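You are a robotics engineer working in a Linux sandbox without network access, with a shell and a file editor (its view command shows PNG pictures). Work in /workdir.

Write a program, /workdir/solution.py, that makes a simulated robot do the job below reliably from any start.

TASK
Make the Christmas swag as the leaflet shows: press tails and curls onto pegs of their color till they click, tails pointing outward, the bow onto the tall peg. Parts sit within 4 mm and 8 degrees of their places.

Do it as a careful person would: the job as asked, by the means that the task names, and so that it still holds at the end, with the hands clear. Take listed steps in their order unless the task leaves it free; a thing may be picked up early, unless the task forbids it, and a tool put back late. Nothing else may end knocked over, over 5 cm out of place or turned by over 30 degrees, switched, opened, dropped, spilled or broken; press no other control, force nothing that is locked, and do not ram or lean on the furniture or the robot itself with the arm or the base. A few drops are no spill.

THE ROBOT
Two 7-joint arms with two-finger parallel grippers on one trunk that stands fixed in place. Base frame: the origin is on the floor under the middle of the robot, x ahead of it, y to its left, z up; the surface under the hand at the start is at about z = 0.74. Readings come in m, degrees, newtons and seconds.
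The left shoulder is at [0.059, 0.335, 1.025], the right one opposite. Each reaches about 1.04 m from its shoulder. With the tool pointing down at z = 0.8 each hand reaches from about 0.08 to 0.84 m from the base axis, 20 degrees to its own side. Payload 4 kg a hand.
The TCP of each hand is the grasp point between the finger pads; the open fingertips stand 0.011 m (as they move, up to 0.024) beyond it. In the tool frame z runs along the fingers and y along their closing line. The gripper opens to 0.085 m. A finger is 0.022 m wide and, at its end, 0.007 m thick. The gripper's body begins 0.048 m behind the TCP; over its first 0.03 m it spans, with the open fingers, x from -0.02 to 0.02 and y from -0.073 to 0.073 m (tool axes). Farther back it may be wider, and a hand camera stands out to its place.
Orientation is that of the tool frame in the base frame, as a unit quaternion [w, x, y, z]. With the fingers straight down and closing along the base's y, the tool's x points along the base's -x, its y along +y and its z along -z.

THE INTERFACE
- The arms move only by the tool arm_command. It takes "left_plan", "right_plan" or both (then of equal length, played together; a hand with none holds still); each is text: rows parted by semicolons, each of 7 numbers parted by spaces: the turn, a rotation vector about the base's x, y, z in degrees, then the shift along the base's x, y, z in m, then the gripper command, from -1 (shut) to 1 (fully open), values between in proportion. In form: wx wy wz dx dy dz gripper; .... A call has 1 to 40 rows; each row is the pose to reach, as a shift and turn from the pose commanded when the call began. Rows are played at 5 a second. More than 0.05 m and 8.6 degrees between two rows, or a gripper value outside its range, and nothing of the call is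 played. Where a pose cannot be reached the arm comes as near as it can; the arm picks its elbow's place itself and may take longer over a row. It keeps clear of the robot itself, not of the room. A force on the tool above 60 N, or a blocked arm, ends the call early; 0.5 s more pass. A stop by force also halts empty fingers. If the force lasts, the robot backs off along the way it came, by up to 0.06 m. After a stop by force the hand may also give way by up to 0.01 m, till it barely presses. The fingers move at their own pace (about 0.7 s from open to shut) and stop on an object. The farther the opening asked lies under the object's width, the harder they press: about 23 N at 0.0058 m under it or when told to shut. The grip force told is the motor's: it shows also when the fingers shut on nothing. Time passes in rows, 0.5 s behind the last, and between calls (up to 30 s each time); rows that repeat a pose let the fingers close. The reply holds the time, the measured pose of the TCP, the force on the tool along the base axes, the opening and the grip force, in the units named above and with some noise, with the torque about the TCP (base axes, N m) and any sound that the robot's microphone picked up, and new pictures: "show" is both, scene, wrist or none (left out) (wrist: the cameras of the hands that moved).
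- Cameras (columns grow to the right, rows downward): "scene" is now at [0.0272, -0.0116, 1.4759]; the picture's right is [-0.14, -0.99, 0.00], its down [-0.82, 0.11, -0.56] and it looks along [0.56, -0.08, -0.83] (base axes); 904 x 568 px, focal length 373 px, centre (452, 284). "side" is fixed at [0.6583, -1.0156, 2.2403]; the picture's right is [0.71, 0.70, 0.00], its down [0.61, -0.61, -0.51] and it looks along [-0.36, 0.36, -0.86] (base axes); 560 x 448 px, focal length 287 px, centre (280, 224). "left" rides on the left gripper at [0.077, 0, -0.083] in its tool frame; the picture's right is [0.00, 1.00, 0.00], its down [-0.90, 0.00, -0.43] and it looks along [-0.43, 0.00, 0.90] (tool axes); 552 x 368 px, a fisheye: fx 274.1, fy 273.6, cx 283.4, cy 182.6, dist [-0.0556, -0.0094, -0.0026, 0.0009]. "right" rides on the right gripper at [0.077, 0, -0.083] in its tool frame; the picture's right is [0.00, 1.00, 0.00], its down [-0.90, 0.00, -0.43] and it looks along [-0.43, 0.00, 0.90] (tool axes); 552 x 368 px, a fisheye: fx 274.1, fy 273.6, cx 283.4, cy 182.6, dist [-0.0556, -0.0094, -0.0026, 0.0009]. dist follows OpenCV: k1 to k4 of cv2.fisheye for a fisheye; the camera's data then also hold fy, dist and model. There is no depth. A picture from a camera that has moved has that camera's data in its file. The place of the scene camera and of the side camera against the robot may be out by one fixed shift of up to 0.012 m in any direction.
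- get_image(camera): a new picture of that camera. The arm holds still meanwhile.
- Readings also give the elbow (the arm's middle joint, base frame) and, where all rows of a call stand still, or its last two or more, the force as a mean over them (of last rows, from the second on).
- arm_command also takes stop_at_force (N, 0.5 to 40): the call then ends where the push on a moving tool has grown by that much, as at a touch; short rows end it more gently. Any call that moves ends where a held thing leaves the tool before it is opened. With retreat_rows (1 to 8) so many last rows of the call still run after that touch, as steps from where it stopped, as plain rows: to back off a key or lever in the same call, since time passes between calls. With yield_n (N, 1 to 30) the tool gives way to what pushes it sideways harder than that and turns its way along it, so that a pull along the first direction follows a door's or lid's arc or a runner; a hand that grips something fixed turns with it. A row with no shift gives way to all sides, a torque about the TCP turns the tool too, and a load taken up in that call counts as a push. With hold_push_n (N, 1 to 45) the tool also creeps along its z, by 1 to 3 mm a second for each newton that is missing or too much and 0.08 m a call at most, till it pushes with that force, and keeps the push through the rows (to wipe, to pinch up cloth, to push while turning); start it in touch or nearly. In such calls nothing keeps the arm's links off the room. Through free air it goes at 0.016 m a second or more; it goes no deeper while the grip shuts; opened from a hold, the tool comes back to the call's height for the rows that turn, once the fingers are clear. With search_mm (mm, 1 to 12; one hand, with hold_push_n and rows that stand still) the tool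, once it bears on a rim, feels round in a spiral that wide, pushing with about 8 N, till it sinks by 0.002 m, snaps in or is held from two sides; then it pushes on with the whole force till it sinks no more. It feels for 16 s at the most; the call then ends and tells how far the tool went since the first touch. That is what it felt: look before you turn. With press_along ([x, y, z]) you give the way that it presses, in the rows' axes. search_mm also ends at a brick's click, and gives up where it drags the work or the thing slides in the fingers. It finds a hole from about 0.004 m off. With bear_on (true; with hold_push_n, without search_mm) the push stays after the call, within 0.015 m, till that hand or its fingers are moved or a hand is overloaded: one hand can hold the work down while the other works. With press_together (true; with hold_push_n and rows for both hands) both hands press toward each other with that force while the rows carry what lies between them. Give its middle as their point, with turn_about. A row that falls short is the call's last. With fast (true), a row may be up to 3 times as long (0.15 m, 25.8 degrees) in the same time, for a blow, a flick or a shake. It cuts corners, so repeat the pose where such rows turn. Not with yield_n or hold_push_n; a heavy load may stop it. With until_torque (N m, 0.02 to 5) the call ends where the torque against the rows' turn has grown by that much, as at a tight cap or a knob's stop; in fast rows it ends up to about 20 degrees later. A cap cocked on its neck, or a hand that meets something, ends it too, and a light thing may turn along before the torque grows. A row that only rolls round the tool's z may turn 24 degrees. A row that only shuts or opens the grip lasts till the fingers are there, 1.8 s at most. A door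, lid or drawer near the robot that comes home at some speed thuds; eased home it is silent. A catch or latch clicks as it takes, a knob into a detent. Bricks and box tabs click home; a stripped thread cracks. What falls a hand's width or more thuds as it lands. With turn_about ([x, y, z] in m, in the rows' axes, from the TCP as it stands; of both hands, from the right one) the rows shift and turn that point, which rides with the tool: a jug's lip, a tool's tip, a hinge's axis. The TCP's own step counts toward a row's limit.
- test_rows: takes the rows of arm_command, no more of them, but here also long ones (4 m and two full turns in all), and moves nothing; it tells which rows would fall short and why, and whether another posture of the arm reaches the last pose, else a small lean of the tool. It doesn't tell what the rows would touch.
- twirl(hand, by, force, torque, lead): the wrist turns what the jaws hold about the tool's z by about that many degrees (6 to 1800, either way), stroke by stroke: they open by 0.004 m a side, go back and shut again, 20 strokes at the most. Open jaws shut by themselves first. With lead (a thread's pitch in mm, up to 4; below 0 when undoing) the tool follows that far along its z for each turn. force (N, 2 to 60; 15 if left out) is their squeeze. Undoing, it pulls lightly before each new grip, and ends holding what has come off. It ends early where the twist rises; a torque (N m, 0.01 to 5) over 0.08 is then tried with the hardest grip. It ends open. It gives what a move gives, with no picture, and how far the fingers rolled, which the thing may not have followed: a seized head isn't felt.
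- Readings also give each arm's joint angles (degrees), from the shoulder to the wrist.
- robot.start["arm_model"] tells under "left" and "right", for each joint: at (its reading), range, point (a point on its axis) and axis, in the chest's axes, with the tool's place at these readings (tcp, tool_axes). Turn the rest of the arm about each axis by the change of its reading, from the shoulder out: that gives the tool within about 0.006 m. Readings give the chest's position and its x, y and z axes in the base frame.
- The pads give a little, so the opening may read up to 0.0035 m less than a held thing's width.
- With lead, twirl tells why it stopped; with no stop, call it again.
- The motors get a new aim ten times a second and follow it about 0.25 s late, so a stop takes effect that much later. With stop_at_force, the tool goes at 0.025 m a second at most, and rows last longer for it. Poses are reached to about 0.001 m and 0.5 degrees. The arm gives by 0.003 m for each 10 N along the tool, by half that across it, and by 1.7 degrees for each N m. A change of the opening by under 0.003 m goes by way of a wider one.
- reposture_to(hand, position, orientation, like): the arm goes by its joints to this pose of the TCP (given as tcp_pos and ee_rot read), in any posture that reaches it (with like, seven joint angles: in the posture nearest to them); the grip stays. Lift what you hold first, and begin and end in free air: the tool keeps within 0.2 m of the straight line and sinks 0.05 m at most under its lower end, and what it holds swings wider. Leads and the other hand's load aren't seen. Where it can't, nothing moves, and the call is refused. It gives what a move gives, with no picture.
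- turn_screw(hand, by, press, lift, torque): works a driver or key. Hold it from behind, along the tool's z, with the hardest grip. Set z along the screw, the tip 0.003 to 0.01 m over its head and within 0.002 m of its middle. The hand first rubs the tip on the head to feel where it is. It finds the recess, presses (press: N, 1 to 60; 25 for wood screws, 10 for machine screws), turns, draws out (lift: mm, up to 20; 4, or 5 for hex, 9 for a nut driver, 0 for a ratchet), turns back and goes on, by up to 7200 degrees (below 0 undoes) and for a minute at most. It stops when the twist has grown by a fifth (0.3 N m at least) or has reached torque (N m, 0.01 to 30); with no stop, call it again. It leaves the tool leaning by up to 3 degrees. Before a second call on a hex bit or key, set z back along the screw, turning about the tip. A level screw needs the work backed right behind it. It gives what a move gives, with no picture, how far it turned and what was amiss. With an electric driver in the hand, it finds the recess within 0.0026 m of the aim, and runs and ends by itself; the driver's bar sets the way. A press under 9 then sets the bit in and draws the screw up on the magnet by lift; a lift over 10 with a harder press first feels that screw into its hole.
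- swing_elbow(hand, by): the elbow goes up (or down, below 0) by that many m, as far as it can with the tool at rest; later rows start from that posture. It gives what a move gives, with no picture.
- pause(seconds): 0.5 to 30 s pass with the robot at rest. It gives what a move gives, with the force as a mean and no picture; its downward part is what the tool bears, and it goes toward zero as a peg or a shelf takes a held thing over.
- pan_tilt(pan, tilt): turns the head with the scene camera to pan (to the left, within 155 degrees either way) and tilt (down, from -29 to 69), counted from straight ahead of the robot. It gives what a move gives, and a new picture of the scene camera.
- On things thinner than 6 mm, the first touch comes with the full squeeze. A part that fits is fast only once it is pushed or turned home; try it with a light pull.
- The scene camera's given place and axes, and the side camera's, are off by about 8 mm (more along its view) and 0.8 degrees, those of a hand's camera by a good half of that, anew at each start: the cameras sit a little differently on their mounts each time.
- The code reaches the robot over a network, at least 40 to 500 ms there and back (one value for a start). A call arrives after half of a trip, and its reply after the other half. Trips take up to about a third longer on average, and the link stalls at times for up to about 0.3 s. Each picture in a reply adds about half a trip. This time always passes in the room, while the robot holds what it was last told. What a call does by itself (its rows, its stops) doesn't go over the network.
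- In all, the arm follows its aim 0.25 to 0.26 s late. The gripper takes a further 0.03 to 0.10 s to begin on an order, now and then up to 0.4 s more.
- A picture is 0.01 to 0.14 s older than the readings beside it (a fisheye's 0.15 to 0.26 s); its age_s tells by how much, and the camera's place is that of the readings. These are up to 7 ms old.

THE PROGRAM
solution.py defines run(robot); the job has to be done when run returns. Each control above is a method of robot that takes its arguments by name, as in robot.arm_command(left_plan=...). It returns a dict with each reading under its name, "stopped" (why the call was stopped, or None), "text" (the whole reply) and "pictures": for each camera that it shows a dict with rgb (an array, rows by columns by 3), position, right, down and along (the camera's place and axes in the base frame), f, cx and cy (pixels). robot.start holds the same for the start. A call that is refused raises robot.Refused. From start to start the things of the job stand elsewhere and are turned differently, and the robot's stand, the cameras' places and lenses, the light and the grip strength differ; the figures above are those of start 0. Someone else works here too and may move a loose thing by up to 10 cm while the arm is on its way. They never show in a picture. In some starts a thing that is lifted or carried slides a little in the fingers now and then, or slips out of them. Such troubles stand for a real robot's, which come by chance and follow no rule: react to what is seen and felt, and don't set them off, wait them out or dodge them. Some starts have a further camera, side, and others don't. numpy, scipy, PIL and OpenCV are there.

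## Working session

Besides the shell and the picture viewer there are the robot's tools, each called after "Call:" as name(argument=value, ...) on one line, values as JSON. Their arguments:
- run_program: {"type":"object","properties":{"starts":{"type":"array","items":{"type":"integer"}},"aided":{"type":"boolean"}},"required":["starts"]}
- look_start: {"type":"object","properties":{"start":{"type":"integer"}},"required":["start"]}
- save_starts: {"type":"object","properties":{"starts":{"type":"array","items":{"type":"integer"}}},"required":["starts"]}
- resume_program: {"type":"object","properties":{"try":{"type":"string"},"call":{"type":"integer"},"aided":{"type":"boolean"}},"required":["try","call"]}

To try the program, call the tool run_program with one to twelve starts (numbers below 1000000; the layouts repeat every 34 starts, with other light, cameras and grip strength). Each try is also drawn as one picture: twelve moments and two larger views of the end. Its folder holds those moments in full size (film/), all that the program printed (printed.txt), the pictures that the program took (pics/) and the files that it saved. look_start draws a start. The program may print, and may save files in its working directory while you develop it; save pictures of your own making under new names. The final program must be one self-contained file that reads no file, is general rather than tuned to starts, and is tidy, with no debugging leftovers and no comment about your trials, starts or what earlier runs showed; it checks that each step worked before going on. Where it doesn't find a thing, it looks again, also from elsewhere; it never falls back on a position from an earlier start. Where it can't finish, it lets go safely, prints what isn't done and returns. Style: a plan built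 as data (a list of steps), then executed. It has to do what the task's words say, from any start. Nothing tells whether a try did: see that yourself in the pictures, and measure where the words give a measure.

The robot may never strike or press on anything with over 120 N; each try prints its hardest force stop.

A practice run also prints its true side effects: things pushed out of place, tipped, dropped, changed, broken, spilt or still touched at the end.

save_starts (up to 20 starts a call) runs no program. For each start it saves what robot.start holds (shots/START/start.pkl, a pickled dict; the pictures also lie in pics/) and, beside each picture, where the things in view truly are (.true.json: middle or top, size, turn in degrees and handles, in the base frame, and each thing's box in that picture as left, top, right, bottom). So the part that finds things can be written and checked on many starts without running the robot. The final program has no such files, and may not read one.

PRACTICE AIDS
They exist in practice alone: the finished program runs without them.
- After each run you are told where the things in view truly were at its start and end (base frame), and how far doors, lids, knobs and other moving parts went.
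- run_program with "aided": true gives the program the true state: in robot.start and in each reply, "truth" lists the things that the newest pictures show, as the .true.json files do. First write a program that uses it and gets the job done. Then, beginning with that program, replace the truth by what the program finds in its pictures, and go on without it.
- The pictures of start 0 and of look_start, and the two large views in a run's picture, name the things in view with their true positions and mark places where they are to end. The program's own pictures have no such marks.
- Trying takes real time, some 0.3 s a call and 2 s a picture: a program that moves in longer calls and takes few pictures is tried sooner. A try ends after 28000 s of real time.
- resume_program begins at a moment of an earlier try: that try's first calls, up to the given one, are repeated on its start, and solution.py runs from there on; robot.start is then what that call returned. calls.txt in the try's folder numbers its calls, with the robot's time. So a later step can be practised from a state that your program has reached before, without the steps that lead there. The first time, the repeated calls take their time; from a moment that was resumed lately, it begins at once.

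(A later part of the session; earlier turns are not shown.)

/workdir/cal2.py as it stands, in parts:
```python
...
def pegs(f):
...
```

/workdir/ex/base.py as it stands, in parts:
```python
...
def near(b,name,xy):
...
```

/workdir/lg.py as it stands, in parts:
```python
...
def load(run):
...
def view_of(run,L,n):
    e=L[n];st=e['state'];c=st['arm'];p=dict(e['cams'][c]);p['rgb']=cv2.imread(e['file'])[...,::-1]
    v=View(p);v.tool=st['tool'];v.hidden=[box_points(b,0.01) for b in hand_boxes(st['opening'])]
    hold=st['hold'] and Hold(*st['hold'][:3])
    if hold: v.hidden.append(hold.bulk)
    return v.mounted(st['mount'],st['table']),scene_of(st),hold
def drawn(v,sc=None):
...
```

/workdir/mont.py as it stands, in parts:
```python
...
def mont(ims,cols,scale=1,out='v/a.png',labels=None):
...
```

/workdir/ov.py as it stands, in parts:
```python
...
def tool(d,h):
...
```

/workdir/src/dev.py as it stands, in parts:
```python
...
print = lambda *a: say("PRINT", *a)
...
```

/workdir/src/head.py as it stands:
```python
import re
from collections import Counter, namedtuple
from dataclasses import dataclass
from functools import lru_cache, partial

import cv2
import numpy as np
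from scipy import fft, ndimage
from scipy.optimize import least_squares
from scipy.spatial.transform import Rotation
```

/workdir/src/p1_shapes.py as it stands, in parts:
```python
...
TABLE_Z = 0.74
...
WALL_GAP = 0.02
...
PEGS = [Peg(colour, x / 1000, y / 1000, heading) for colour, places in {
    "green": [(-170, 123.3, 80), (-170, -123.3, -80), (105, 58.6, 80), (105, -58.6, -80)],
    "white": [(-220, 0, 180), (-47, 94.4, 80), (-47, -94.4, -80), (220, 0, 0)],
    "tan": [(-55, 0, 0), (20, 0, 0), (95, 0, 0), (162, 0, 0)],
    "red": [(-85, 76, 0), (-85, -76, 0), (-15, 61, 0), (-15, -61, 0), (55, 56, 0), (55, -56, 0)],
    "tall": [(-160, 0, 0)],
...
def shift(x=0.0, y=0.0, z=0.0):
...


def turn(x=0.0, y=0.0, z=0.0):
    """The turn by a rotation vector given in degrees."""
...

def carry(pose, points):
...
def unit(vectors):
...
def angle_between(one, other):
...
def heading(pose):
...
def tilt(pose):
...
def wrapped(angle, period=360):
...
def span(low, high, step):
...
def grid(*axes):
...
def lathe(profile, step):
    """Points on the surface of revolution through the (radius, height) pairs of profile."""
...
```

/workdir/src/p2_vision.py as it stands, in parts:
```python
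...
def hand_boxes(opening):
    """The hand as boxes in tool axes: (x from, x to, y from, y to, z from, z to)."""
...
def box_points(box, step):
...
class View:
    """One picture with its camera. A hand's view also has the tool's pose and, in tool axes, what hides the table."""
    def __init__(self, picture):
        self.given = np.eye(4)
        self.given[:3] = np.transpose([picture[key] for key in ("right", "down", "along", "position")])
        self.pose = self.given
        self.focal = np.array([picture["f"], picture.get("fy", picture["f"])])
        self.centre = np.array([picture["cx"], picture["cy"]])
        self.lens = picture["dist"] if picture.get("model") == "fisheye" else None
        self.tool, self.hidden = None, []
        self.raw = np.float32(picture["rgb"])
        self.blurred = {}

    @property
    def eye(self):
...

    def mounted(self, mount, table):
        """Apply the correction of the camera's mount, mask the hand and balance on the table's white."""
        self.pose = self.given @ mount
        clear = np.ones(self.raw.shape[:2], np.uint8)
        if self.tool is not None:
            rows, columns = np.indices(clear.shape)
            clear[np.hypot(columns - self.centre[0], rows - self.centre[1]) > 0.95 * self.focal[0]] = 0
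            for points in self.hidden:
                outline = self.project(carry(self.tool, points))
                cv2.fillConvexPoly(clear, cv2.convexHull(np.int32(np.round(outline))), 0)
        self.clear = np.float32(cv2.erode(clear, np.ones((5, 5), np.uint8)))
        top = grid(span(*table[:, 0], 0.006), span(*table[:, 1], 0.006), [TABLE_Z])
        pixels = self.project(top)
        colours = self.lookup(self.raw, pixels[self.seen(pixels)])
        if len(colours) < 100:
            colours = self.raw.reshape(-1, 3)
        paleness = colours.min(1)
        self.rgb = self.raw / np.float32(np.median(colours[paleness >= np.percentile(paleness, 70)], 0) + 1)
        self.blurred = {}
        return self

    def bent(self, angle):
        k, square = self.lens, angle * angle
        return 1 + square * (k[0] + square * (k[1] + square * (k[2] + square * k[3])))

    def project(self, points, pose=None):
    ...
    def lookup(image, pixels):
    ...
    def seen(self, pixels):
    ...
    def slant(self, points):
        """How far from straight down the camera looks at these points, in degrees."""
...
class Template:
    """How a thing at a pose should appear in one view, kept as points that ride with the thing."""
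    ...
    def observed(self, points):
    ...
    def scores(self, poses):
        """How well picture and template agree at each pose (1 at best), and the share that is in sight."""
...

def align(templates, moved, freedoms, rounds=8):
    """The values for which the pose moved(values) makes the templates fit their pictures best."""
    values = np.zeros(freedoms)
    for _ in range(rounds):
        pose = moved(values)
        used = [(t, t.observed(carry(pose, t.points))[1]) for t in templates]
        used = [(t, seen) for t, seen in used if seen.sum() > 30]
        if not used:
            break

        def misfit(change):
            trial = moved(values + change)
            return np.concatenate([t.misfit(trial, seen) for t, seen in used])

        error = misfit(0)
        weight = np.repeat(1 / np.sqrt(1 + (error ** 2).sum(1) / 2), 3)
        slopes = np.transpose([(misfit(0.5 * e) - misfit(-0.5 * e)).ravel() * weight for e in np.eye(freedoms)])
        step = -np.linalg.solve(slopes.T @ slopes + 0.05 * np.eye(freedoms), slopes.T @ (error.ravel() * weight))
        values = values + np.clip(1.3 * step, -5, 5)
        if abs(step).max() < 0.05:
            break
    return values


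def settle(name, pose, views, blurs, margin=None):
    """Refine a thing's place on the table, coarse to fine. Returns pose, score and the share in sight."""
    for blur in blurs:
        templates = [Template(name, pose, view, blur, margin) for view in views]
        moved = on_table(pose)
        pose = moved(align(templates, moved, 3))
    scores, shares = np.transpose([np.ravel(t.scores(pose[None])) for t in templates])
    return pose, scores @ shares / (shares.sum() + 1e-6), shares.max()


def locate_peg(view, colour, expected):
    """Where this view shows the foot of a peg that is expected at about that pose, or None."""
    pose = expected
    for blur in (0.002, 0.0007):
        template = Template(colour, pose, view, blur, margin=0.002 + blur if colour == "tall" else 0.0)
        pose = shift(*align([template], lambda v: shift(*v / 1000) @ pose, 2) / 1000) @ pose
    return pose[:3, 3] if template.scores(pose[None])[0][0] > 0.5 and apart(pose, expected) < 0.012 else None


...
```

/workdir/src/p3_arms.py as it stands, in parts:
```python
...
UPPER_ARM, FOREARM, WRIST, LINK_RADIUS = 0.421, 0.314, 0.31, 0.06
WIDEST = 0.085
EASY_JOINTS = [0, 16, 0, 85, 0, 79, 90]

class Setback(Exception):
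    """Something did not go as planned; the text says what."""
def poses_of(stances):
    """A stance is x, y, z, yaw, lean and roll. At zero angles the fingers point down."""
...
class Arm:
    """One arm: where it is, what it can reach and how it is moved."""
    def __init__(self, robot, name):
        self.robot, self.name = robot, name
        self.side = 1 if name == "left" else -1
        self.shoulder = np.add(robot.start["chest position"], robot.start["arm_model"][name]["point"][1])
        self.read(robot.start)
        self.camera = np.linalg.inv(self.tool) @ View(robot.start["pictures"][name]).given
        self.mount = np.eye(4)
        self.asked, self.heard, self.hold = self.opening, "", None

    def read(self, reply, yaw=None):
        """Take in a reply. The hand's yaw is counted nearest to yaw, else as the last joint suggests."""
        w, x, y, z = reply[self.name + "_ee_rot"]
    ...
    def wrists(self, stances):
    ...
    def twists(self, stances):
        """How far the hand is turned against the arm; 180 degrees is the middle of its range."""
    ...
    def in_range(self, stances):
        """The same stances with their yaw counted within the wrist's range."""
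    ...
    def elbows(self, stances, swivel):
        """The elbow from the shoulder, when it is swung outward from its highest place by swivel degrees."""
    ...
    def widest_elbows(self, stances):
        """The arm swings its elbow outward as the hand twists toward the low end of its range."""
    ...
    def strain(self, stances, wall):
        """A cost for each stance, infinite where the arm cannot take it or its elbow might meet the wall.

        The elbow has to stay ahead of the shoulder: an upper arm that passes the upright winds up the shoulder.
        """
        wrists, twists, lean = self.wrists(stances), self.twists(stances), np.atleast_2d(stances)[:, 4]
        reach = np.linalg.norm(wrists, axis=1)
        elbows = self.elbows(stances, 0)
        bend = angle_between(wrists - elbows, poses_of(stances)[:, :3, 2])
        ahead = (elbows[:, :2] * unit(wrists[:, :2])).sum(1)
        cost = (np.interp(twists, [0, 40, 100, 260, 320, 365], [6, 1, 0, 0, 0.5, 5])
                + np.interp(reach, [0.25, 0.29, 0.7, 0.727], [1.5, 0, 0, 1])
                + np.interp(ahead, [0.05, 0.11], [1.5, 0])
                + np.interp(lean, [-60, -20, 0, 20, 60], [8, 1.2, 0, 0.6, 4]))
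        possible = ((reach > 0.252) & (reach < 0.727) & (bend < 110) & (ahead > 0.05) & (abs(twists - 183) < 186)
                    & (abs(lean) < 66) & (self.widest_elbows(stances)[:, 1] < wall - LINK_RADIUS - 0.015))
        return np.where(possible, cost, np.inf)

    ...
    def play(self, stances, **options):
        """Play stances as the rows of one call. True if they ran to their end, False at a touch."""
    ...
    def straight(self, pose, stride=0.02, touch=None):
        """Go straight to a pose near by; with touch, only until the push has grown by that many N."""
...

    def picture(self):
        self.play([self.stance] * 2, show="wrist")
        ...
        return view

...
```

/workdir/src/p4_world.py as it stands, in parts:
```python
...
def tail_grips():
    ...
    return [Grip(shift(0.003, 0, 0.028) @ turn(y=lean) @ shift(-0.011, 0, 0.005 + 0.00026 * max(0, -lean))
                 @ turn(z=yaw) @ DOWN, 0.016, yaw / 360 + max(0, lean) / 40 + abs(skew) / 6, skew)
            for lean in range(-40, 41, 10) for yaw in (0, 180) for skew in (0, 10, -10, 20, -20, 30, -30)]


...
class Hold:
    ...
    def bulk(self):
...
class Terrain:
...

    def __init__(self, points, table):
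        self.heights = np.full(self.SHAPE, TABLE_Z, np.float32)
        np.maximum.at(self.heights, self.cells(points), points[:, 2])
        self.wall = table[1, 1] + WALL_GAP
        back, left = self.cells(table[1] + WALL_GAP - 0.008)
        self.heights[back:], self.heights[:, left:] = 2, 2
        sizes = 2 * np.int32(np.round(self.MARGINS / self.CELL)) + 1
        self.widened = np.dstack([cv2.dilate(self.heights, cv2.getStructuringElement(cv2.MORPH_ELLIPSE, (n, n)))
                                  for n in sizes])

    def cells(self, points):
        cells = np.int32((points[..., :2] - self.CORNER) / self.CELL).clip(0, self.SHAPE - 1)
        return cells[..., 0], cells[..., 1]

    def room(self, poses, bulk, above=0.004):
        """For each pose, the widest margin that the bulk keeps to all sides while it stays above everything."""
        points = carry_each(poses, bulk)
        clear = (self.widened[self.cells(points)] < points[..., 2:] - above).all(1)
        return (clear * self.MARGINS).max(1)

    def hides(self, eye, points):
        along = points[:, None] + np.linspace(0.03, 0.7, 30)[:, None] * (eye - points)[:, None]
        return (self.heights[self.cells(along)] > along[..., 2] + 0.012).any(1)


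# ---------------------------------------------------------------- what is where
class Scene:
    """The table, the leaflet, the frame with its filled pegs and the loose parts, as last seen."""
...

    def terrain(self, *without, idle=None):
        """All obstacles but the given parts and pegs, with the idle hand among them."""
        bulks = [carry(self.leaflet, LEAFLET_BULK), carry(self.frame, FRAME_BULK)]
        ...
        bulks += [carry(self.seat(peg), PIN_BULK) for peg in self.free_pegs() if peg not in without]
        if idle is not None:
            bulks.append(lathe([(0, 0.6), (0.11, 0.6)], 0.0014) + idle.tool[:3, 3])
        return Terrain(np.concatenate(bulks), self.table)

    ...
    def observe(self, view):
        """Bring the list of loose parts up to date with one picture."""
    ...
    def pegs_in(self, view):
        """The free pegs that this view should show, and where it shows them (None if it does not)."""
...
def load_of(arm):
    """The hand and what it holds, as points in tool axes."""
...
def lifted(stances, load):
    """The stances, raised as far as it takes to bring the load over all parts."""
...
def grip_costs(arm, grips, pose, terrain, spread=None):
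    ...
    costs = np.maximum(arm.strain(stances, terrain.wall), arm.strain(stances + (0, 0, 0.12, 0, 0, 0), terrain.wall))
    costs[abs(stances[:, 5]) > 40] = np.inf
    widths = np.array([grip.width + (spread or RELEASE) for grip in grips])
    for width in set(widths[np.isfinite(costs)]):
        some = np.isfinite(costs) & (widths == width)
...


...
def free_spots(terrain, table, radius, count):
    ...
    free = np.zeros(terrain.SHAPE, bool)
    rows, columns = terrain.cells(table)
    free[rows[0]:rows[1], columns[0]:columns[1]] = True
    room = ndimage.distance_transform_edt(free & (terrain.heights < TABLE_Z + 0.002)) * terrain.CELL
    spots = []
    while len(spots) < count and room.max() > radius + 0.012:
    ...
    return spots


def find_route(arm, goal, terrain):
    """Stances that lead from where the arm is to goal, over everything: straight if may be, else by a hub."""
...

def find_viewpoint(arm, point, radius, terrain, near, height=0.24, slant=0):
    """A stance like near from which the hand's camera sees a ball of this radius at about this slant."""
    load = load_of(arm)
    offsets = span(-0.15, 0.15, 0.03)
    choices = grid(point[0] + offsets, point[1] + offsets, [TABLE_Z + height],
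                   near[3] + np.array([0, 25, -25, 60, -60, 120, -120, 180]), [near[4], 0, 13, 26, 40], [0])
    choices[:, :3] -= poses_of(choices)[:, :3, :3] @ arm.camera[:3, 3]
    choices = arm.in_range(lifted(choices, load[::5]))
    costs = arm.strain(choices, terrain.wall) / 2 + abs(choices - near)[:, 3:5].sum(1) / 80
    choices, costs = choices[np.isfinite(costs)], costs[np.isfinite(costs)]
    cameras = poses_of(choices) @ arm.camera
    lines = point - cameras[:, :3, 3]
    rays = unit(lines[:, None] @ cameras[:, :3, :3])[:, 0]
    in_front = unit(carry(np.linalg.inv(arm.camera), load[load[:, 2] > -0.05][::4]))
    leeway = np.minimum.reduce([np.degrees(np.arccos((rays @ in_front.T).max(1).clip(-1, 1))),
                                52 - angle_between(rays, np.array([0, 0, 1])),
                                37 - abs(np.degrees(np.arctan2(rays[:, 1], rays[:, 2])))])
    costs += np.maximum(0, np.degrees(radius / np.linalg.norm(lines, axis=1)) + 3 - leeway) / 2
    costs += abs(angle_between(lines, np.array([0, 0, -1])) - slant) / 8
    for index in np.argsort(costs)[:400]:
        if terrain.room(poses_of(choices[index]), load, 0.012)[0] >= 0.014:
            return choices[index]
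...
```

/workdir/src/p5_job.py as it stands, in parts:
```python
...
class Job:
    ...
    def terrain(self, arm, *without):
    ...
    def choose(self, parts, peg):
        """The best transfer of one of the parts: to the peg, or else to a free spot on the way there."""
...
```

```bash
cd /workdir; python3 - <<'EOF'
from lg import *
ims=[];lab=[]
for run,n0 in (('runs/012_start1',436),('runs/012_start1',1082),('runs/012_start22',412)):
    L=load(run)
    e=L[n0];print(run,n0,e['left_tcp_pos'],e['left_grip_width'],e['left_gripper_force'],L[n0-1]['left_tcp_pos'])
    k=0
    for n in range(n0,n0+400):
        if 'state' not in L[n]: continue
        for t in L[n].get('truth',[]):
            if 'dotted' in t['name'] and abs(t['centre'][2]-0.757)>0.0015 and t['centre'][2]<0.8 and abs(t['centre'][2]-0.765)>0.001:
                v,sc,h=view_of(run,L,n);c=np.array(t['centre'])
                if v.slant(c)<35 and v.seen(v.project(c[None]))[0] and k<4:
                    if k==0: print(n,t)
                    u=np.int32(v.project(c));im=drawn(v);im=np.pad(im,((90,90),(90,90),(0,0)))[u[1]:u[1]+180,u[0]:u[0]+180];ims.append(im);lab.append(n);k+=1
    while len(ims)%4: ims.append(np.zeros((180,180,3),np.uint8));lab.append('')
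mont(ims,4,1.6,labels=lab)
EOF
```

```text
runs/012_start1 436 [0.254, 0.5033, 0.8911] 0.0 22.5 [0.2287, 0.5259, 0.7928]
440 {'name': 'dotted ribbon tails', 'centre': [0.254, 0.605, 0.754], 'size': [0.102, 0.127, 0.034], 'yaw': -107.0, 'tilt': 169, 'foot_top_z': [0.727, 0.781]}
runs/012_start1 1082 [0.4312, -0.0658, 0.8027] 0.0 20.8 [0.4318, -0.0664, 0.8271]
1086 {'name': 'dotted ribbon tails', 'centre': [0.379, -0.077, 0.766], 'size': [0.102, 0.127, 0.034], 'yaw': -169.0, 'tilt': 11, 'foot_top_z': [0.74, 0.792]}
runs/012_start22 412 [0.635, 0.4358, 0.9023] 0.0 27.6 [0.439, 0.5935, 0.9012]
416 {'name': 'dotted ribbon tails', 'centre': [0.729, 0.478, 0.754], 'size': [0.102, 0.127, 0.034], 'yaw': 160.0, 'tilt': 168, 'foot_top_z': [0.727, 0.781]}
```

View /workdir/v/a.png

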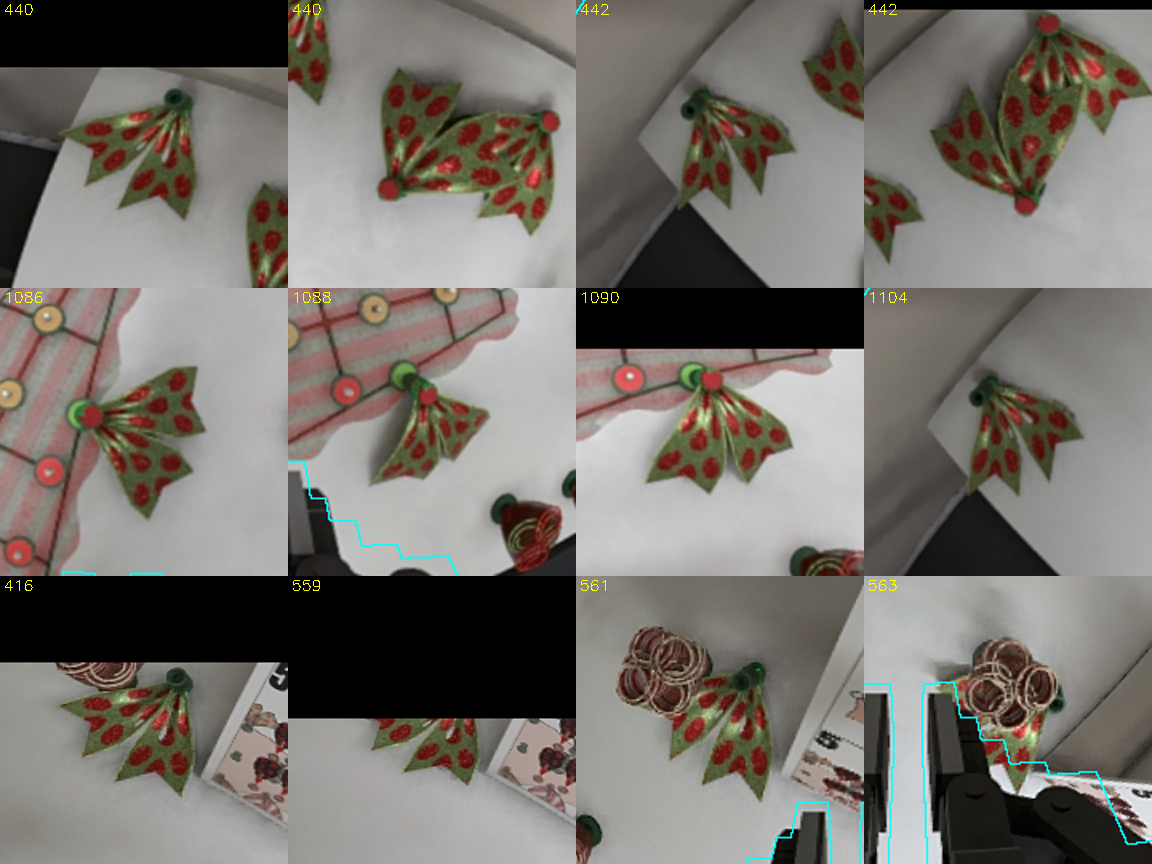

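```bash
cd /workdir; python3 - <<'EOF'
from lg import *
for run in ('runs/012_start1','runs/012_start22','runs/012_start5'):
    L=load(run);line=[];prev=None;print(run)
    for n,e in L.items():
        st=e.get('state')
        if st and st['hold']:
            T=st['tool']@st['hold'][1];c=carry(T,(0.0425,0,0.017))
            ts=[t for t in e['truth'] if 'tails' in t['name'] and np.linalg.norm(np.array(t['centre'])-c)<0.03]
            if ts:
                t=ts[0];d=np.linalg.inv(T)[:3,:3]@(np.array(t['centre'])-c)*1000
                if tilt(T)<1: line.append('%d:(%.0f %.0f %.0f y%.0f t%.0f)'%(n,*d,wrapped(t['yaw']-heading(T)),t.get('tilt',0)));side=st['hold'][1][0,0]
        elif st and line:
            print('  side%+.0f'%side,line[0],line[-1] if len(line)>1 else '');line=[]
EOF
```

```text
runs/012_start1
  side+1 87:(1 -0 0 y0 t0) 100:(-0 -2 -1 y-2 t2)
  side+1 115:(0 -2 -1 y-3 t2) 129:(-0 -3 -0 y-3 t1)
  side+1 145:(1 -0 0 y-0 t0) 159:(-0 -0 0 y-0 t0)
  side+1 175:(1 1 -1 y1 t2) 189:(-0 4 -2 y5 t3)
  side+1 205:(0 -0 1 y-0 t1) 219:(0 0 0 y-0 t0)
  side+1 234:(1 -0 1 y-0 t0) 242:(0 -0 -0 y0 t0)
  side+1 548:(0 0 0 y-0 t0) 
  side-1 645:(1 -1 -1 y-2 t2) 648:(1 -0 -2 y-1 t2)
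  side+1 838:(5 -7 19 y-8 t22) 851:(6 -7 19 y-8 t23)
  side+1 882:(1 0 -0 y-0 t1) 896:(0 -0 0 y-0 t0)
  side+1 912:(1 0 0 y0 t0) 926:(0 1 1 y-0 t0)
  side+1 942:(0 -0 0 y-0 t1) 955:(0 -0 -0 y-0 t0)
  side+1 972:(-1 1 -0 y-0 t0) 980:(-1 -2 -1 y-3 t2)
  side-1 1081:(3 1 -0 y1 t0) 
  side-1 1526:(-1 4 -4 y5 t3) 
  side+1 1545:(-0 -3 -1 y-4 t3) 1558:(-1 -6 -5 y-8 t7)
  side+1 1573:(-1 1 0 y-0 t1) 1586:(-1 5 -4 y6 t5)
runs/012_start22
  side-1 86:(0 3 -1 y3 t0) 90:(0 2 -0 y3 t0)
  side+1 107:(0 0 -0 y-0 t0) 120:(1 3 -1 y3 t2)
  side+1 135:(0 -0 0 y-0 t0) 148:(1 -0 0 y-0 t0)
  side+1 163:(1 0 -9 y-0 t10) 176:(0 1 -9 y0 t10)
  side+1 191:(1 -0 -0 y-0 t0) 204:(1 1 0 y-0 t0)
  side+1 219:(1 -0 -0 y-0 t0) 232:(0 -0 -0 y-0 t0)
  side+1 248:(1 0 0 y-0 t0) 256:(1 1 0 y-0 t0)
  side+1 353:(-1 0 0 y-0 t1) 368:(1 -0 0 y0 t0)
  side+1 429:(-1 -0 0 y0 t0) 443:(1 -4 -2 y-5 t3)
  side+1 459:(-1 -0 -0 y-0 t0) 473:(1 3 -1 y4 t1)
  side+1 489:(-1 -1 0 y-0 t0) 503:(1 -2 -1 y-3 t1)
  side+1 519:(-1 -0 -0 y-0 t0) 527:(-1 -0 0 y-0 t0)
  side+1 1086:(0 -0 0 y0 t1) 1100:(-0 0 -0 y0 t1)
  side+1 1116:(-0 -1 -1 y-0 t2) 1130:(0 -2 -2 y-3 t4)
  side+1 1146:(0 0 0 y0 t0) 1160:(0 -0 0 y-0 t0)
  side+1 1176:(0 0 0 y-0 t0) 1190:(-0 0 -0 y-0 t0)
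  side+1 1206:(0 -0 -0 y-0 t1) 1220:(1 3 -2 y4 t2)
  side+1 1236:(1 0 -2 y1 t4) 1246:(-0 4 -4 y4 t7)
runs/012_start5
  side-1 93:(-0 5 0 y6 t0) 
  side-1 109:(-1 2 0 y3 t1) 112:(-0 3 1 y3 t0)
  side+1 129:(1 -1 1 y-0 t0) 142:(-0 -1 0 y-0 t0)
  side+1 157:(1 -0 1 y-0 t0) 170:(1 -1 1 y0 t0)
  side+1 185:(1 -1 0 y-0 t0) 198:(1 -1 0 y0 t0)
  side+1 213:(0 -1 -0 y0 t0) 226:(1 -0 0 y-0 t0)
  side+1 241:(1 -1 0 y-0 t0) 254:(1 0 -0 y0 t0)
  side+1 269:(0 -1 -0 y-0 t1) 277:(1 -1 0 y-0 t0)
  side+1 378:(0 -0 -0 y0 t1) 392:(1 -0 -0 y-0 t0)
  side+1 498:(-1 0 -2 y1 t1) 
```

```bash
cd /workdir; grep -n -m3 "at its end" runs/012_start5/dev.txt | cut -c1-200; cat > sw.py <<'EOF'
from lg import *
def swivel(arm,e):
    arm.read(e);w=arm.wrists(arm.stance)[0];a=unit(w);out=unit(arm.side*np.cross([0,0,1],a));up=arm.side*np.cross(a,out);d=arm.elbow-arm.shoulder
    return np.degrees(np.arctan2(d@out,d@up)),arm.twists(arm.stance)[0],(arm.elbows(arm.stance,0)[0,:2]*unit(w[:2])).sum()
class R: pass
def arms(s):
    r=R();r.start=pickle.load(open(f'shots/{s%34}/start.pkl','rb'));return {h:Arm(r,h) for h in('left','right')}
if __name__=='__main__':
    run=sys.argv[1];L=load(run);A=arms(int(run.split('start')[1]))
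    for n in range(int(sys.argv[2]),int(sys.argv[3])):
        e=L[n];kw=e['kw'];h='left' if 'left_plan' in kw or kw.get('hand')=='left' else 'right'
        if e['call']=='swing_elbow' or e['tags'][-1:] in (('travel',),('use',)):
            print(n,h[0],e['call'][:5],np.round(e[h+'_tcp_pos'],2),np.round(e[h+'_joint angles']).astype(int),'swivel %.0f twist %.0f ahead %.2f'%swivel(A[h],e),'lean %.0f'%A[h].stance[4])
EOF
python3 sw.py runs/012_start5 20 130 | cut -c1-120
```

```text
116:1279.5 #460 !! arm_command None None ['right hand out of reach, approached as far as the arm can: row 16 (row 16: joint 7 at its end (1 is at the shoulder); short by 0.008 m and 2.0 degrees)']
121:1284.3 #463 !! arm_command None None ['right hand out of reach, approached as far as the arm can: row 2 (row 2: joint 7 at its end (1 is at the shoulder); short by 0.005 m and 4.0 degrees)']
125:1288.6 #466 !! arm_command None None ['right hand out of reach, approached as far as the arm can: row 2 (row 2: joint 7 at its end (1 is at the shoulder); short by 0.004 m and 2.0 degrees)']
20 l arm_c [0.36 0.48 0.94] [ 16  15  53 117 -15  55   0] swivel -15 twist 198 ahead 0.08 lean -0
21 r arm_c [ 0.39 -0.12  0.89] [ 15  20 -12 116  -9  39  67] swivel 6 twist 119 ahead 0.15 lean 11
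22 r arm_c [ 0.4  -0.05  0.88] [ 18  28 -18 107  -6  42  77] swivel 10 twist 105 ahead 0.19 lean 13
24 r arm_c [ 0.43 -0.26  0.88] [ -9  21 -10 118 -15  40  89] swivel 4 twist 102 ahead 0.15 lean 13
26 r arm_c [0.31 0.   0.9 ] [ 77  27  35 106 -19  53  -1] swivel -15 twist 200 ahead 0.18 lean -0
28 r arm_c [ 0.36 -0.07  0.88] [ 91  31  58 116 -22  42 -50] swivel -27 twist 257 ahead 0.16 lean 13
30 r arm_c [ 0.56 -0.09  0.9 ] [ 56  50  60  78 -43  76 -82] swivel -44 twist 293 ahead 0.27 lean 0
32 r arm_c [ 0.33 -0.61  1.  ] [ 16  35  85  99 -23  76 -75] swivel -46 twist 291 ahead 0.12 lean 13
34 r swing [ 0.33 -0.61  1.  ] [  -4   18   44   99    0   70 -100] swivel -16 twist 291 ahead 0.11 lean 13
35 r arm_c [ 0.34 -0.59  0.98] [ -2  15  38 106   4  60 -83] swivel -12 twist 268 ahead 0.10 lean 13
37 r arm_c [ 0.49 -0.6   0.98] [-20  21  16  94  -5  52  -7] swivel -6 twist 193 ahead 0.15 lean 13
39 r arm_c [ 0.7  -0.61  0.98] [-18  49  12  44  -8  75  -7] swivel -9 twist 192 ahead 0.32 lean 13
41 r arm_c [ 0.7  -0.39  0.98] [ 0 39  9 64 -3 64 -9] swivel -5 twist 193 ahead 0.27 lean 13
43 r arm_c [ 0.47 -0.39  0.98] [  2  10  10 109   1  48 -12] swivel -2 twist 194 ahead 0.08 lean 13
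45 r arm_c [ 0.36 -0.38  0.98] [  20   12   27  109    3   71 -142] swivel -6 twist 326 ahead 0.09 lean 13
46 r arm_c [ 0.36 -0.38  0.98] [  20   11   27  109    3   71 -142] swivel -6 twist 326 ahead 0.08 lean 13
48 r arm_c [ 0.32 -0.12  0.98] [  48   15    4  103    7   72 -146] swivel 0 twist 324 ahead 0.11 lean 13
50 r arm_c [ 0.47 -0.19  0.98] [ 16  13  -6 106   6  48 -17] swivel 3 twist 194 ahead 0.09 lean 13
52 r arm_c [ 0.69 -0.18  0.98] [ 13  41  -3  61   5  66 -14] swivel 3 twist 192 ahead 0.28 lean 13
54 r arm_c [0.69 0.03 0.99] [ 30  56  -5  28   7  83 -13] swivel 9 twist 192 ahead 0.36 lean 13
56 r arm_c [0.48 0.02 0.98] [ 35  26  -9  87   8  55 -18] swivel 5 twist 192 ahead 0.19 lean 13
58 r arm_c [0.26 0.03 0.98] [ 59  12 -11 107  15  53 -57] swivel 5 twist 227 ahead 0.09 lean 13
60 r arm_c [ 0.36 -0.58  0.94] [-21  19  25 106  -9  57   5] swivel -9 twist 186 ahead 0.13 lean -0
61 l arm_c [0.34 0.23 0.98] [  89   27   86  111  -16   74 -114] swivel -36 twist 327 ahead 0.08 lean 13
63 l swing [0.34 0.23 0.98] [  73   14   55  110   -2   71 -134] swivel -15 twist 326 ahead 0.08 lean 13
64 l arm_c [0.47 0.28 0.98] [ 38  11  34 110  -6  48  -5] swivel -8 twist 194 ahead 0.08 lean 13
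66 l arm_c [0.69 0.27 0.98] [ 21  40  31  65 -20  66   2] swivel -21 twist 192 ahead 0.26 lean 13
68 l arm_c [0.7  0.49 0.98] [  3  44  34  60 -24  70   2] swivel -24 twist 193 ahead 0.28 lean 13
70 l arm_c [0.48 0.48 0.98] [ 15  16  42 106 -13  50   2] swivel -12 twist 193 ahead 0.10 lean 13
72 l arm_c [0.37 0.5  0.98] [  31   33   80  102  -21   77 -104] swivel -41 twist 319 ahead 0.12 lean 13
73 l arm_c [0.36 0.49 0.98] [  30   34   81  102  -22   79 -108] swivel -43 twist 324 ahead 0.12 lean 13
75 l arm_c [0.36 0.48 0.94] [ 14  14  49 116 -13  55  -3] swivel -13 twist 199 ahead 0.08 lean 0
76 r arm_c [0.32 0.05 0.89] [ 38  28 -21 104   8  44  24] swivel 12 twist 147 ahead 0.19 lean 8
77 r arm_c [0.27 0.22 0.89] [ 46  45 -32  77  14  55  45] swivel 25 twist 122 ahead 0.28 lean 13
79 r arm_c [0.22 0.32 0.87] [ 69  60 -23  42  20  80  36] swivel 22 twist 136 ahead 0.36 lean -0
86 r arm_c [0.21 0.32 0.88] [ 69  59 -23  43  20  80  36] swivel 24 twist 135 ahead 0.36 lean 0
88 r arm_c [0.21 0.32 0.88] [ 69  59 -23  43  20  80  36] swivel 23 twist 135 ahead 0.36 lean 0
90 r arm_c [0.21 0.32 0.88] [ 69  59 -23  43  20  80  36] swivel 23 twist 135 ahead 0.36 lean 0
92 r arm_c [0.23 0.32 0.89] [ 64  65 -45  37  40  88  52] swivel 44 twist 114 ahead 0.37 lean 0
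98 r arm_c [0.3  0.25 0.89] [ 40  58 -53  62  33  70  52] swivel 47 twist 106 ahead 0.31 lean 13
100 r arm_c [0.23 0.32 0.88] [ 64  65 -45  39  40  86  51] swivel 44 twist 114 ahead 0.37 lean 0
107 r arm_c [0.3  0.05 0.89] [ 42  31 -24  98  15  54 -54] swivel 14 twist 220 ahead 0.21 lean -0
108 r arm_c [ 0.37 -0.23  0.9 ] [  29   14   12  122   -3   45 -125] swivel -3 twist 310 ahead 0.11 lean 1
110 r arm_c [ 0.35 -0.3   0.89] [ -1  12  -7 128   2  40   0] swivel 2 twist 178 ahead 0.09 lean 0
119 r arm_c [0.35 0.28 0.89] [ 62  52 -15  55  20  67 -46] swivel 15 twist 216 ahead 0.33 lean 10
121 r arm_c [0.35 0.31 0.88] [ 67  60  -8  40  16  77 -69] swivel 10 twist 244 ahead 0.37 lean 10
128 r arm_c [ 0.52 -0.26  0.89] [-10  28 -23 106  12  39   7] swivel 11 twist 161 ahead 0.18 lean 10
```

```bash
cd /workdir; cat > th.py <<'EOF'
# hold tracking test for tails
from lg import *
def align2(templates, moved, stiff, rounds=10):
    n=len(stiff);values=np.zeros(n)
    for _ in range(rounds):
        pose=moved(values);used=[(t,t.observed(carry(pose,t.points))[1]) for t in templates]
        def misfit(c):
            tr=moved(values+c);return np.concatenate([t.misfit(tr,s) for t,s in used])
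        error=misfit(0);weight=np.repeat(1/np.sqrt(1+(error**2).sum(1)/2),3)
        sl=np.transpose([(misfit(0.3*e)-misfit(-0.3*e)).ravel()/0.6*weight for e in np.eye(n)])
        step=-np.linalg.solve(sl.T@sl+np.diag(stiff),sl.T@(error.ravel()*weight)+np.multiply(stiff,values))
        values=values+np.clip(1.3*step,-5,5)
        if abs(step).max()<0.05:break
    return values
def err(T,e):
    c=carry(T,(0.0425,0,0.017));ts=[t for t in e['truth'] if 'tails' in t['name'] and np.linalg.norm(np.array(t['centre'])-c)<0.04]
    if not ts: return None
    t=ts[0];d=np.linalg.inv(T)[:3,:3]@(np.array(t['centre'])-c)*1000
    return np.r_[d,wrapped(t['yaw']-heading(T)),t.get('tilt',0)-tilt(T)]
E={'old':[],'model':[],'imprint':[]}
for run in ('runs/012_start1','runs/012_start22','runs/012_start5'):
    L=load(run);last=None;k=0
    for n,e in L.items():
        st=e.get('state')
        if not st: continue
        if not st['hold']: last=n;k=0;continue
        k+=1
        if k not in(1,6): continue
        v,sc,h=view_of(run,L,n);v.hidden=v.hidden[:-1];v.mounted(st['mount'],st['table'])
        g=view_of(run,L,last)[0]
        if err(v.tool@h.pose,e) is None or tilt(v.tool@h.pose)>1: continue
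        R={'old':h.pose}
        t0=time.time()
        for how in('model','imprint'):
            P=h.pose
            for blur in(0.003,0.0009):
                if how=='model': t=Template(h.name,v.tool@P,v,blur,margin=0.0)
                else:
                    t=Template(h.name,g.tool@h.pose,g,blur,margin=0.0)
                    f,s=t.observed(carry(g.tool@h.pose,t.points));t.points,t.expected=t.points[s],f[s];t.view=v
                mv=lambda x,P=P: shift(x[0]/1000,0,x[1]/1000)@turn(y=x[2])@P@turn(z=x[3])
                P=mv(align2([t],lambda x:v.tool@mv(x),[1,1,.3,.3]))
            R[how]=P;R[how+'s']=t.scores((v.tool@P)[None])[0][0]
        for how in E: E[how].append(np.r_[err(v.tool@R[how],e),h.pose[0,0]])
        if h.pose[0,0]<0 or abs(E['imprint'][-1][:5]).max()>1.8: print(run[-2:],n,'%+.0f'%h.pose[0,0],*[np.round(E[how][-1][:5],0) for how in E],'%.2f %.2f'%(R['models'],R['imprints']),'%.1fs'%(time.time()-t0))
for how in E:
    a=np.array(E[how]);a=a[a[:,5]>0,:5];print(how,len(a),'mean',a.mean(0).round(1),'std',a.std(0).round(1),'max',abs(a).max(0).round(1))
EOF
python3 th.py
```

```text
t1 645 -1 [ 1. -1. -1. -2.  2.] [-1. -1.  1. -2. -2.] [-2. -3.  1. -4.  1.] 0.59 0.90 0.2s
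t1 838 +1 [ 5. -7. 19. -8. 21.] [ 4. -3. 10. -3. 13.] [ 5. -7. 19. -8. 21.] 0.31 0.91 0.4s
t1 848 +1 [ 6. -7. 18. -8. 23.] [ 4. -2.  7. -2. 10.] [ 6. -6. 18. -8. 23.] 0.40 0.88 0.4s
22 86 -1 [ 0.  3. -1.  3.  0.] [-0. -0.  0. -1. -2.] [-1.  3. -0.  3.  0.] 0.67 0.93 0.3s
t5 93 -1 [-0.  5.  0.  6.  0.] [-2. -0.  3. -0. -2.] [-2.  5.  1.  7. -1.] 0.73 0.98 0.2s
t5 109 -1 [-1.  2.  0.  3.  1.] [-2. -1.  2. -1. -1.] [-1.  2.  0.  4.  1.] 0.78 0.90 0.2s
old 45 mean [ 0.4 -0.5  0.4 -0.4  1.6] std [1.3 1.7 4.2 2.  4.8] max [ 5.6  6.9 18.7  8.2 23. ]
model 45 mean [ 0.5 -0.   0.8  0.2  0.4] std [1.1 0.7 1.7 0.8 2.5] max [ 4.2  3.4 10.2  3.5 12.9]
imprint 45 mean [ 0.4 -0.5  1.  -0.4  0.8] std [1.3 1.4 3.7 1.6 4.6] max [ 5.7  6.9 18.5  8.  23. ]
```

```bash
cd /workdir; python3 -c "import numpy,scipy,cv2;print(numpy.__version__,scipy.__version__,cv2.__version__,cv2.getNumThreads())"; cat > prof.py <<'EOF'
from lg import *
import cProfile,pstats
from sw import R
run='runs/012_start1';L=load(run)
r=R();r.start=pickle.load(open('shots/1/start.pkl','rb'));job=Job(r)
v,sc,h=view_of(run,L,77);job.scene=sc
t=time.process_time();sc.finders=Scene(sc.table,sc.leaflet,sc.frame).finders;print('finders',time.process_time()-t)
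job.left.read(L[77]);job.right.read(L[77])
def T(name,f):
    f();t=time.process_time();r=f();print(name,'%.2f'%(time.process_time()-t));return r
ter=T('terrain',lambda:sc.terrain())
T('view',lambda:view_of(run,L,77))
T('observe',lambda:sc.observe(v))
T('choose4',lambda:job.choose([p for p in sc.loose if p.name=='dotted tail'],PEGS[0]))
T('choose6',lambda:job.choose([p for p in sc.loose if p.name=='red curl'],PEGS[13]))
T('route',lambda:find_route(job.left,job.left.in_range([0.5,-0.1,0.88,120,0,0])[0],ter))
T('viewpoint',lambda:find_viewpoint(job.left,np.array([0.5,-0.1,0.75]),0.05,ter,job.left.stance))
T('pegs',lambda:sc.pegs_in(view_of(run,L,87)[0]))
for f in (lambda:sc.observe(v),lambda:job.choose([p for p in sc.loose if p.name=='red curl'],PEGS[13])):
    pr=cProfile.Profile();pr.runcall(f);st=pstats.Stats(pr);import io;o=io.StringIO();st.stream=o;st.sort_stats('tottime').print_stats(8);print('\n'.join(l[:130] for l in o.getvalue().split('\n')[6:16]))
EOF
python3 prof.py
```

```text
2.3.5 1.16.1 4.12.0 2
finders 1.6365481819999999
terrain 0.15
view 0.03
observe 0.67
choose4 1.61
choose6 3.62
route 0.04
viewpoint 0.25
pegs 0.26
      707    0.110    0.000    0.130    0.000 src/p2_vision.py:76(project)
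     3780    0.106    0.000    0.106    0.000 {method 'reduce' of 'numpy.ufunc' objects}
      553    0.094    0.000    0.450    0.001 src/p2_vision.py:170(misfit)
     1318    0.051    0.000    0.051    0.000 {remap}
       10    0.047    0.005    0.047    0.005 {built-in method scipy.fft._pocketfft.pypocketfft.c2r}
     1009    0.033    0.000    0.034    0.000 src/p1_shapes.py:49(carry)
     1318    0.023    0.000    0.116    0.000 src/p2_vision.py:97(lookup)


       19    0.702    0.037    2.009    0.106 src/p4_world.py:94(room)
        8    0.612    0.076    0.612    0.076 {method 'at' of 'numpy.ufunc' objects}
       19    0.519    0.027    0.520    0.027 src/p1_shapes.py:53(carry_each)
       40    0.493    0.012    0.493    0.012 {dilate}
      632    0.399    0.001    0.399    0.001 {method 'reduce' of 'numpy.ufunc' objects}
       41    0.370    0.009    0.559    0.014 src/p4_world.py:90(cells)
        6    0.287    0.048    0.287    0.048 {built-in method scipy.ndimage._nd_image.euclidean_feature_transform}
```

```bash
cd /workdir; python3 - <<'EOF'
def edit(p,*pairs):
    s=open(p).read()
    for a,b in zip(pairs[::2],pairs[1::2]):
        assert s.count(a)==1,(p,a[:70],s.count(a))
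        s=s.replace(a,b)
    open(p,'w').write(s)
open('ed.py','w').write('''def edit(p,*pairs):
    p='/workdir/src/'+p;s=open(p).read()
    for a,b in zip(pairs[::2],pairs[1::2]):
        assert s.count(a)==1,(p,a[:70],s.count(a))
        s=s.replace(a,b)
    open(p,'w').write(s)
def between(p,start,end,new):
    p='/workdir/src/'+p;s=open(p).read();i=s.index(start);j=s.index(end,i+1) if end else len(s)
    open(p,'w').write(s[:i]+new+s[j:])
''')
from ed import *
between('p2_vision.py','    def mounted(self','    def bent(','''    def mask(self, hidden):
        """Mark the pixels that neither the lens's rim nor the given clouds of points cover."""
        clear = np.ones(self.raw.shape[:2], np.uint8)
        if self.lens is not None:
            rows, columns = np.indices(clear.shape)
            clear[np.hypot(columns - self.centre[0], rows - self.centre[1]) > 0.95 * self.focal[0]] = 0
        for points in hidden:
            cv2.fillConvexPoly(clear, cv2.convexHull(np.int32(np.round(self.project(points)))), 0)
        self.clear = np.float32(cv2.erode(clear, np.ones((5, 5), np.uint8), borderValue=0))
        self.blurred = {}

    def mounted(self, mount, table):
        """Apply the correction of the camera's mount, mask the hand and balance on the table's white."""
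        self.pose = self.given @ mount
        self.mask([carry(self.tool, points) for points in self.hidden])
        top = grid(span(*table[:, 0], 0.006), span(*table[:, 1], 0.006), [TABLE_Z])
        pixels = self.project(top)
        colours = self.lookup(self.raw, pixels[self.seen(pixels)])
        if len(colours) < 100:
            colours = self.raw.reshape(-1, 3)
        paleness = colours.min(1)
        self.rgb = self.raw / np.float32(np.median(colours[paleness >= np.percentile(paleness, 70)], 0) + 1)
        return self

    def without(self, points):
        """The same view with these points, given in tool axes, masked as well."""
        view = copy.copy(self)
        view.mask([carry(self.tool, cloud) for cloud in self.hidden + [points]])
        return view

''')
edit('head.py','import re\n','import copy\nimport re\n')
edit('p2_vision.py','''        self.raw = np.float32(picture["rgb"])
        self.blurred = {}
''','''        self.raw = np.float32(picture["rgb"])
''')
between('p2_vision.py','def align(','def settle(','''def in_fingers(pose):
    """The ways in which a thing can slide between the pads: along the tool's x and z in mm, tilt and turn."""
    return lambda v: shift(v[0] / 1000, 0, v[1] / 1000) @ turn(y=v[2]) @ pose @ turn(z=v[3])


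def align(templates, moved, stiffness, rounds=8):
    """The values for which the pose moved(values) makes the templates fit their pictures best.

    The stiffness holds each value to zero where the pictures say little about it.
    """
    values = np.zeros(len(stiffness))
    for _ in range(rounds):
        pose = moved(values)
        used = [(t, t.observed(carry(pose, t.points))[1]) for t in templates]
        used = [(t, seen) for t, seen in used if seen.sum() > 30]
        if not used:
            break

        def misfit(change):
            trial = moved(values + change)
            return np.concatenate([t.misfit(trial, seen) for t, seen in used])

        error = misfit(0)
        weight = np.repeat(1 / np.sqrt(1 + (error ** 2).sum(1) / 2), 3)
        slopes = np.transpose([(misfit(0.5 * e) - misfit(-0.5 * e)).ravel() * weight for e in np.eye(len(values))])
        step = -np.linalg.solve(slopes.T @ slopes + np.diag(stiffness),
                                slopes.T @ (error.ravel() * weight) + stiffness * values)
        values = values + np.clip(1.3 * step, -5, 5)
        if abs(step).max() < 0.05:
            break
    return values


''')
edit('p2_vision.py','moved(align(templates, moved, 3))','moved(align(templates, moved, [0.05] * 3))',
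 'shift(*v / 1000) @ pose, 2) / 1000)','shift(*v / 1000) @ pose, [0.05] * 2) / 1000)')

# arms
edit('p3_arms.py','EASY_JOINTS = [0, 16, 0, 85, 0, 79, 90]','PARKED_JOINTS = [0, 15, 0, 60, 0, 55, 0]',
'''        self.asked, self.heard, self.hold = self.opening, "", None
''','''        self.asked, self.heard, self.hold = self.opening, "", None
        self.park = np.array([0.7, self.side * 0.38, 1.3, self.side * 180, 50, 0])
        self.spoilt = np.empty((0, 6))
''',
'''        cost = (np.interp(twists''','''        across = np.linalg.norm((wrists + (0, 2 * self.shoulder[1], 0))[:, :2], axis=1)
        cost = (np.interp(twists''',
'''        possible = ((reach > 0.252) & (reach < 0.727) & (bend < 110) & (ahead > 0.05) & (abs(twists - 183) < 186)
                    & (abs(lean) < 66) & (self.widest_elbows(stances)[:, 1] < wall - LINK_RADIUS - 0.015))
''','''        possible = ((reach > 0.252) & (reach < 0.727) & (bend < 110) & (ahead > 0.05) & (across > 0.26)
                    & (abs(twists - 183) < 182) & (abs(lean) < 66)
                    & (self.widest_elbows(stances)[:, 1] < wall - LINK_RADIUS - 0.015))
''')
between('p3_arms.py','    def picture(self)',None,'''    def hidden(self):
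        return [box_points(box, 0.01) for box in hand_boxes(self.opening)]

    def outlook(self):
        """The hand's camera in tool axes, with the hand and its load masked."""
        view = View(self.robot.start["pictures"][self.name])
        view.pose = self.camera @ self.mount
        view.mask(self.hidden() + ([self.hold.bulk] if self.hold else []))
        return view

    def picture(self):
        self.play([self.stance] * 2, show="wrist")
        view = View(self.reply["pictures"][self.name])
        view.tool, view.hidden = view.given @ np.linalg.inv(self.camera), self.hidden()
        return view

    def raise_elbow(self):
        """Bring the elbow back up if it has drifted farther out than the plans allow for."""
        if self.side * (self.elbow - self.widest_elbows(self.stance)[0])[1] > 0.02:
            self.read(self.robot.swing_elbow(hand=self.name, by=0.1), self.stance[3])

    def unwind(self):
        """Go by the joints to the easy posture in which the arm waits, high over its side of the table."""
        self.straight(shift(z=max(0.0, 1.06 - self.stance[2])) @ self.tool, 0.04)
        pose = poses_of(self.park)[0]
        x, y, z, w = Rotation.from_matrix(pose[:3, :3]).as_quat().tolist()
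        self.read(self.robot.reposture_to(hand=self.name, position=pose[:3, 3].tolist(),
                                          orientation=[w, x, y, z], like=PARKED_JOINTS))
''')

# world
edit('p4_world.py','''yaw / 360 + max(0, lean) / 40''','''yaw / 100 + max(0, lean) / 40''')
between('p4_world.py','    def __init__(self, points, table)','    def hides(','''    def __init__(self, points, table):
        self.heights = np.full(self.SHAPE, TABLE_Z, np.float32)
        np.maximum.at(self.heights.ravel(), self.cells(points), np.float32(points[:, 2]))
        self.wall = table[1, 1] + WALL_GAP
        back, left = np.unravel_index(self.cells(table[1] + WALL_GAP - 0.008), self.SHAPE)
        self.heights[back:], self.heights[:, left:] = 2, 2
        layers = [self.heights]
        for size in 2 * np.int32(np.round(np.diff(self.MARGINS, prepend=0) / self.CELL)) + 1:
            layers.append(cv2.dilate(layers[-1], cv2.getStructuringElement(cv2.MORPH_ELLIPSE, (size, size))))
        self.widened = [layer.ravel() for layer in layers[1:]]

    def cells(self, points):
        rows, columns = (np.int32((points[..., k] - self.CORNER[k]) / self.CELL).clip(0, self.SHAPE[k] - 1)
                         for k in (0, 1))
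        return rows * self.SHAPE[1] + columns

    def room(self, poses, bulk, above=0.004):
        """For each pose, the widest margin that the bulk keeps to all sides while it stays above everything."""
        points = np.transpose(np.float32(poses[:, :3, :3]) @ np.float32(bulk.T) + np.float32(poses[:, :3, 3:]),
                              (0, 2, 1))
        cells, floors = self.cells(points), points[..., 2] - above
        return np.max([margin * (layer[cells] < floors).all(1)
                       for margin, layer in zip(self.MARGINS, self.widened)], axis=0)

''')
edit('p4_world.py','(self.heights[self.cells(along)] >','(self.heights.ravel()[self.cells(along)] >',
'''    def terrain(self, *without, idle=None):
        """All obstacles but the given parts and pegs, with the idle hand among them."""''','''    def terrain(self, *without):
        """All obstacles but the given parts and pegs."""''',
'''        if idle is not None:
            bulks.append(lathe([(0, 0.6), (0.11, 0.6)], 0.0014) + idle.tool[:3, 3])
''','',
'''    rows, columns = terrain.cells(table)
''','''    rows, columns = np.unravel_index(terrain.cells(table), terrain.SHAPE)
''',
'''    room = ndimage.distance_transform_edt(free & (terrain.heights < TABLE_Z + 0.002)) * terrain.CELL
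''','''    room = cv2.distanceTransform(np.uint8(free & (terrain.heights < TABLE_Z + 0.002)), cv2.DIST_L2, 5) * terrain.CELL
''',
'''    costs[abs(stances[:, 5]) > 40] = np.inf
''','''    costs[abs(stances[:, 5]) > 40] = np.inf
    costs += 3 * (abs(stances[:, None] - arm.spoilt) < (0.01, 0.01, 0.01, 20, 8, 8)).all(2).sum(1)
''')
between('p4_world.py','def find_viewpoint(',None,'''def find_viewpoint(arm, point, radius, terrain, near, height=0.24, slant=0):
    """A stance like near from which the hand's camera sees a ball of this radius at about this slant."""
    load, outlook = load_of(arm), arm.outlook()
    offsets = span(-0.18, 0.18, 0.03)
    choices = grid(point[0] + offsets, point[1] + offsets, [TABLE_Z + height],
                   near[3] + np.array([0, 25, -25, 60, -60, 120, -120, 180]), [near[4], 0, 13, 26, 40], [0])
    choices[:, :3] -= poses_of(choices)[:, :3, :3] @ arm.camera[:3, 3]
    choices = arm.in_range(choices)
    costs = arm.strain(choices, terrain.wall) / 2 + abs(choices - near)[:, 3:5].sum(1) / 80
    choices, costs = lifted(choices[np.isfinite(costs)], load[::5]), costs[np.isfinite(costs)]
    poses = poses_of(choices)
    lines = point - (poses @ arm.camera)[:, :3, 3]
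    pixels = outlook.project(((point - poses[:, :3, 3])[:, None] @ poses[:, :3, :3])[:, 0])
    leeway = outlook.lookup(cv2.distanceTransform(np.uint8(outlook.clear), cv2.DIST_L2, 5), pixels)
    costs += np.maximum(0, outlook.focal[0] * radius / np.linalg.norm(lines, axis=1) + 14 - leeway) / 6
    costs += abs(angle_between(lines, np.array([0, 0, -1])) - slant) / 8
    for index in np.argsort(costs)[:400]:
        if np.isfinite(arm.strain(choices[index], terrain.wall)[0]) and terrain.room(poses[[index]], load, 0.012) >= 0.014:
            return choices[index]
    raise Setback(f"no viewpoint for the {arm.name} hand")
''')
EOF
sed -i 's/    if hold: v.hidden.append(hold.bulk)//' lg.py; python3 prof.py | head -9
```

```text
finders 1.621713754
terrain 0.04
view 0.03
observe 0.94
choose4 0.49
choose6 1.21
route 0.03
viewpoint 0.28
pegs 0.36
```

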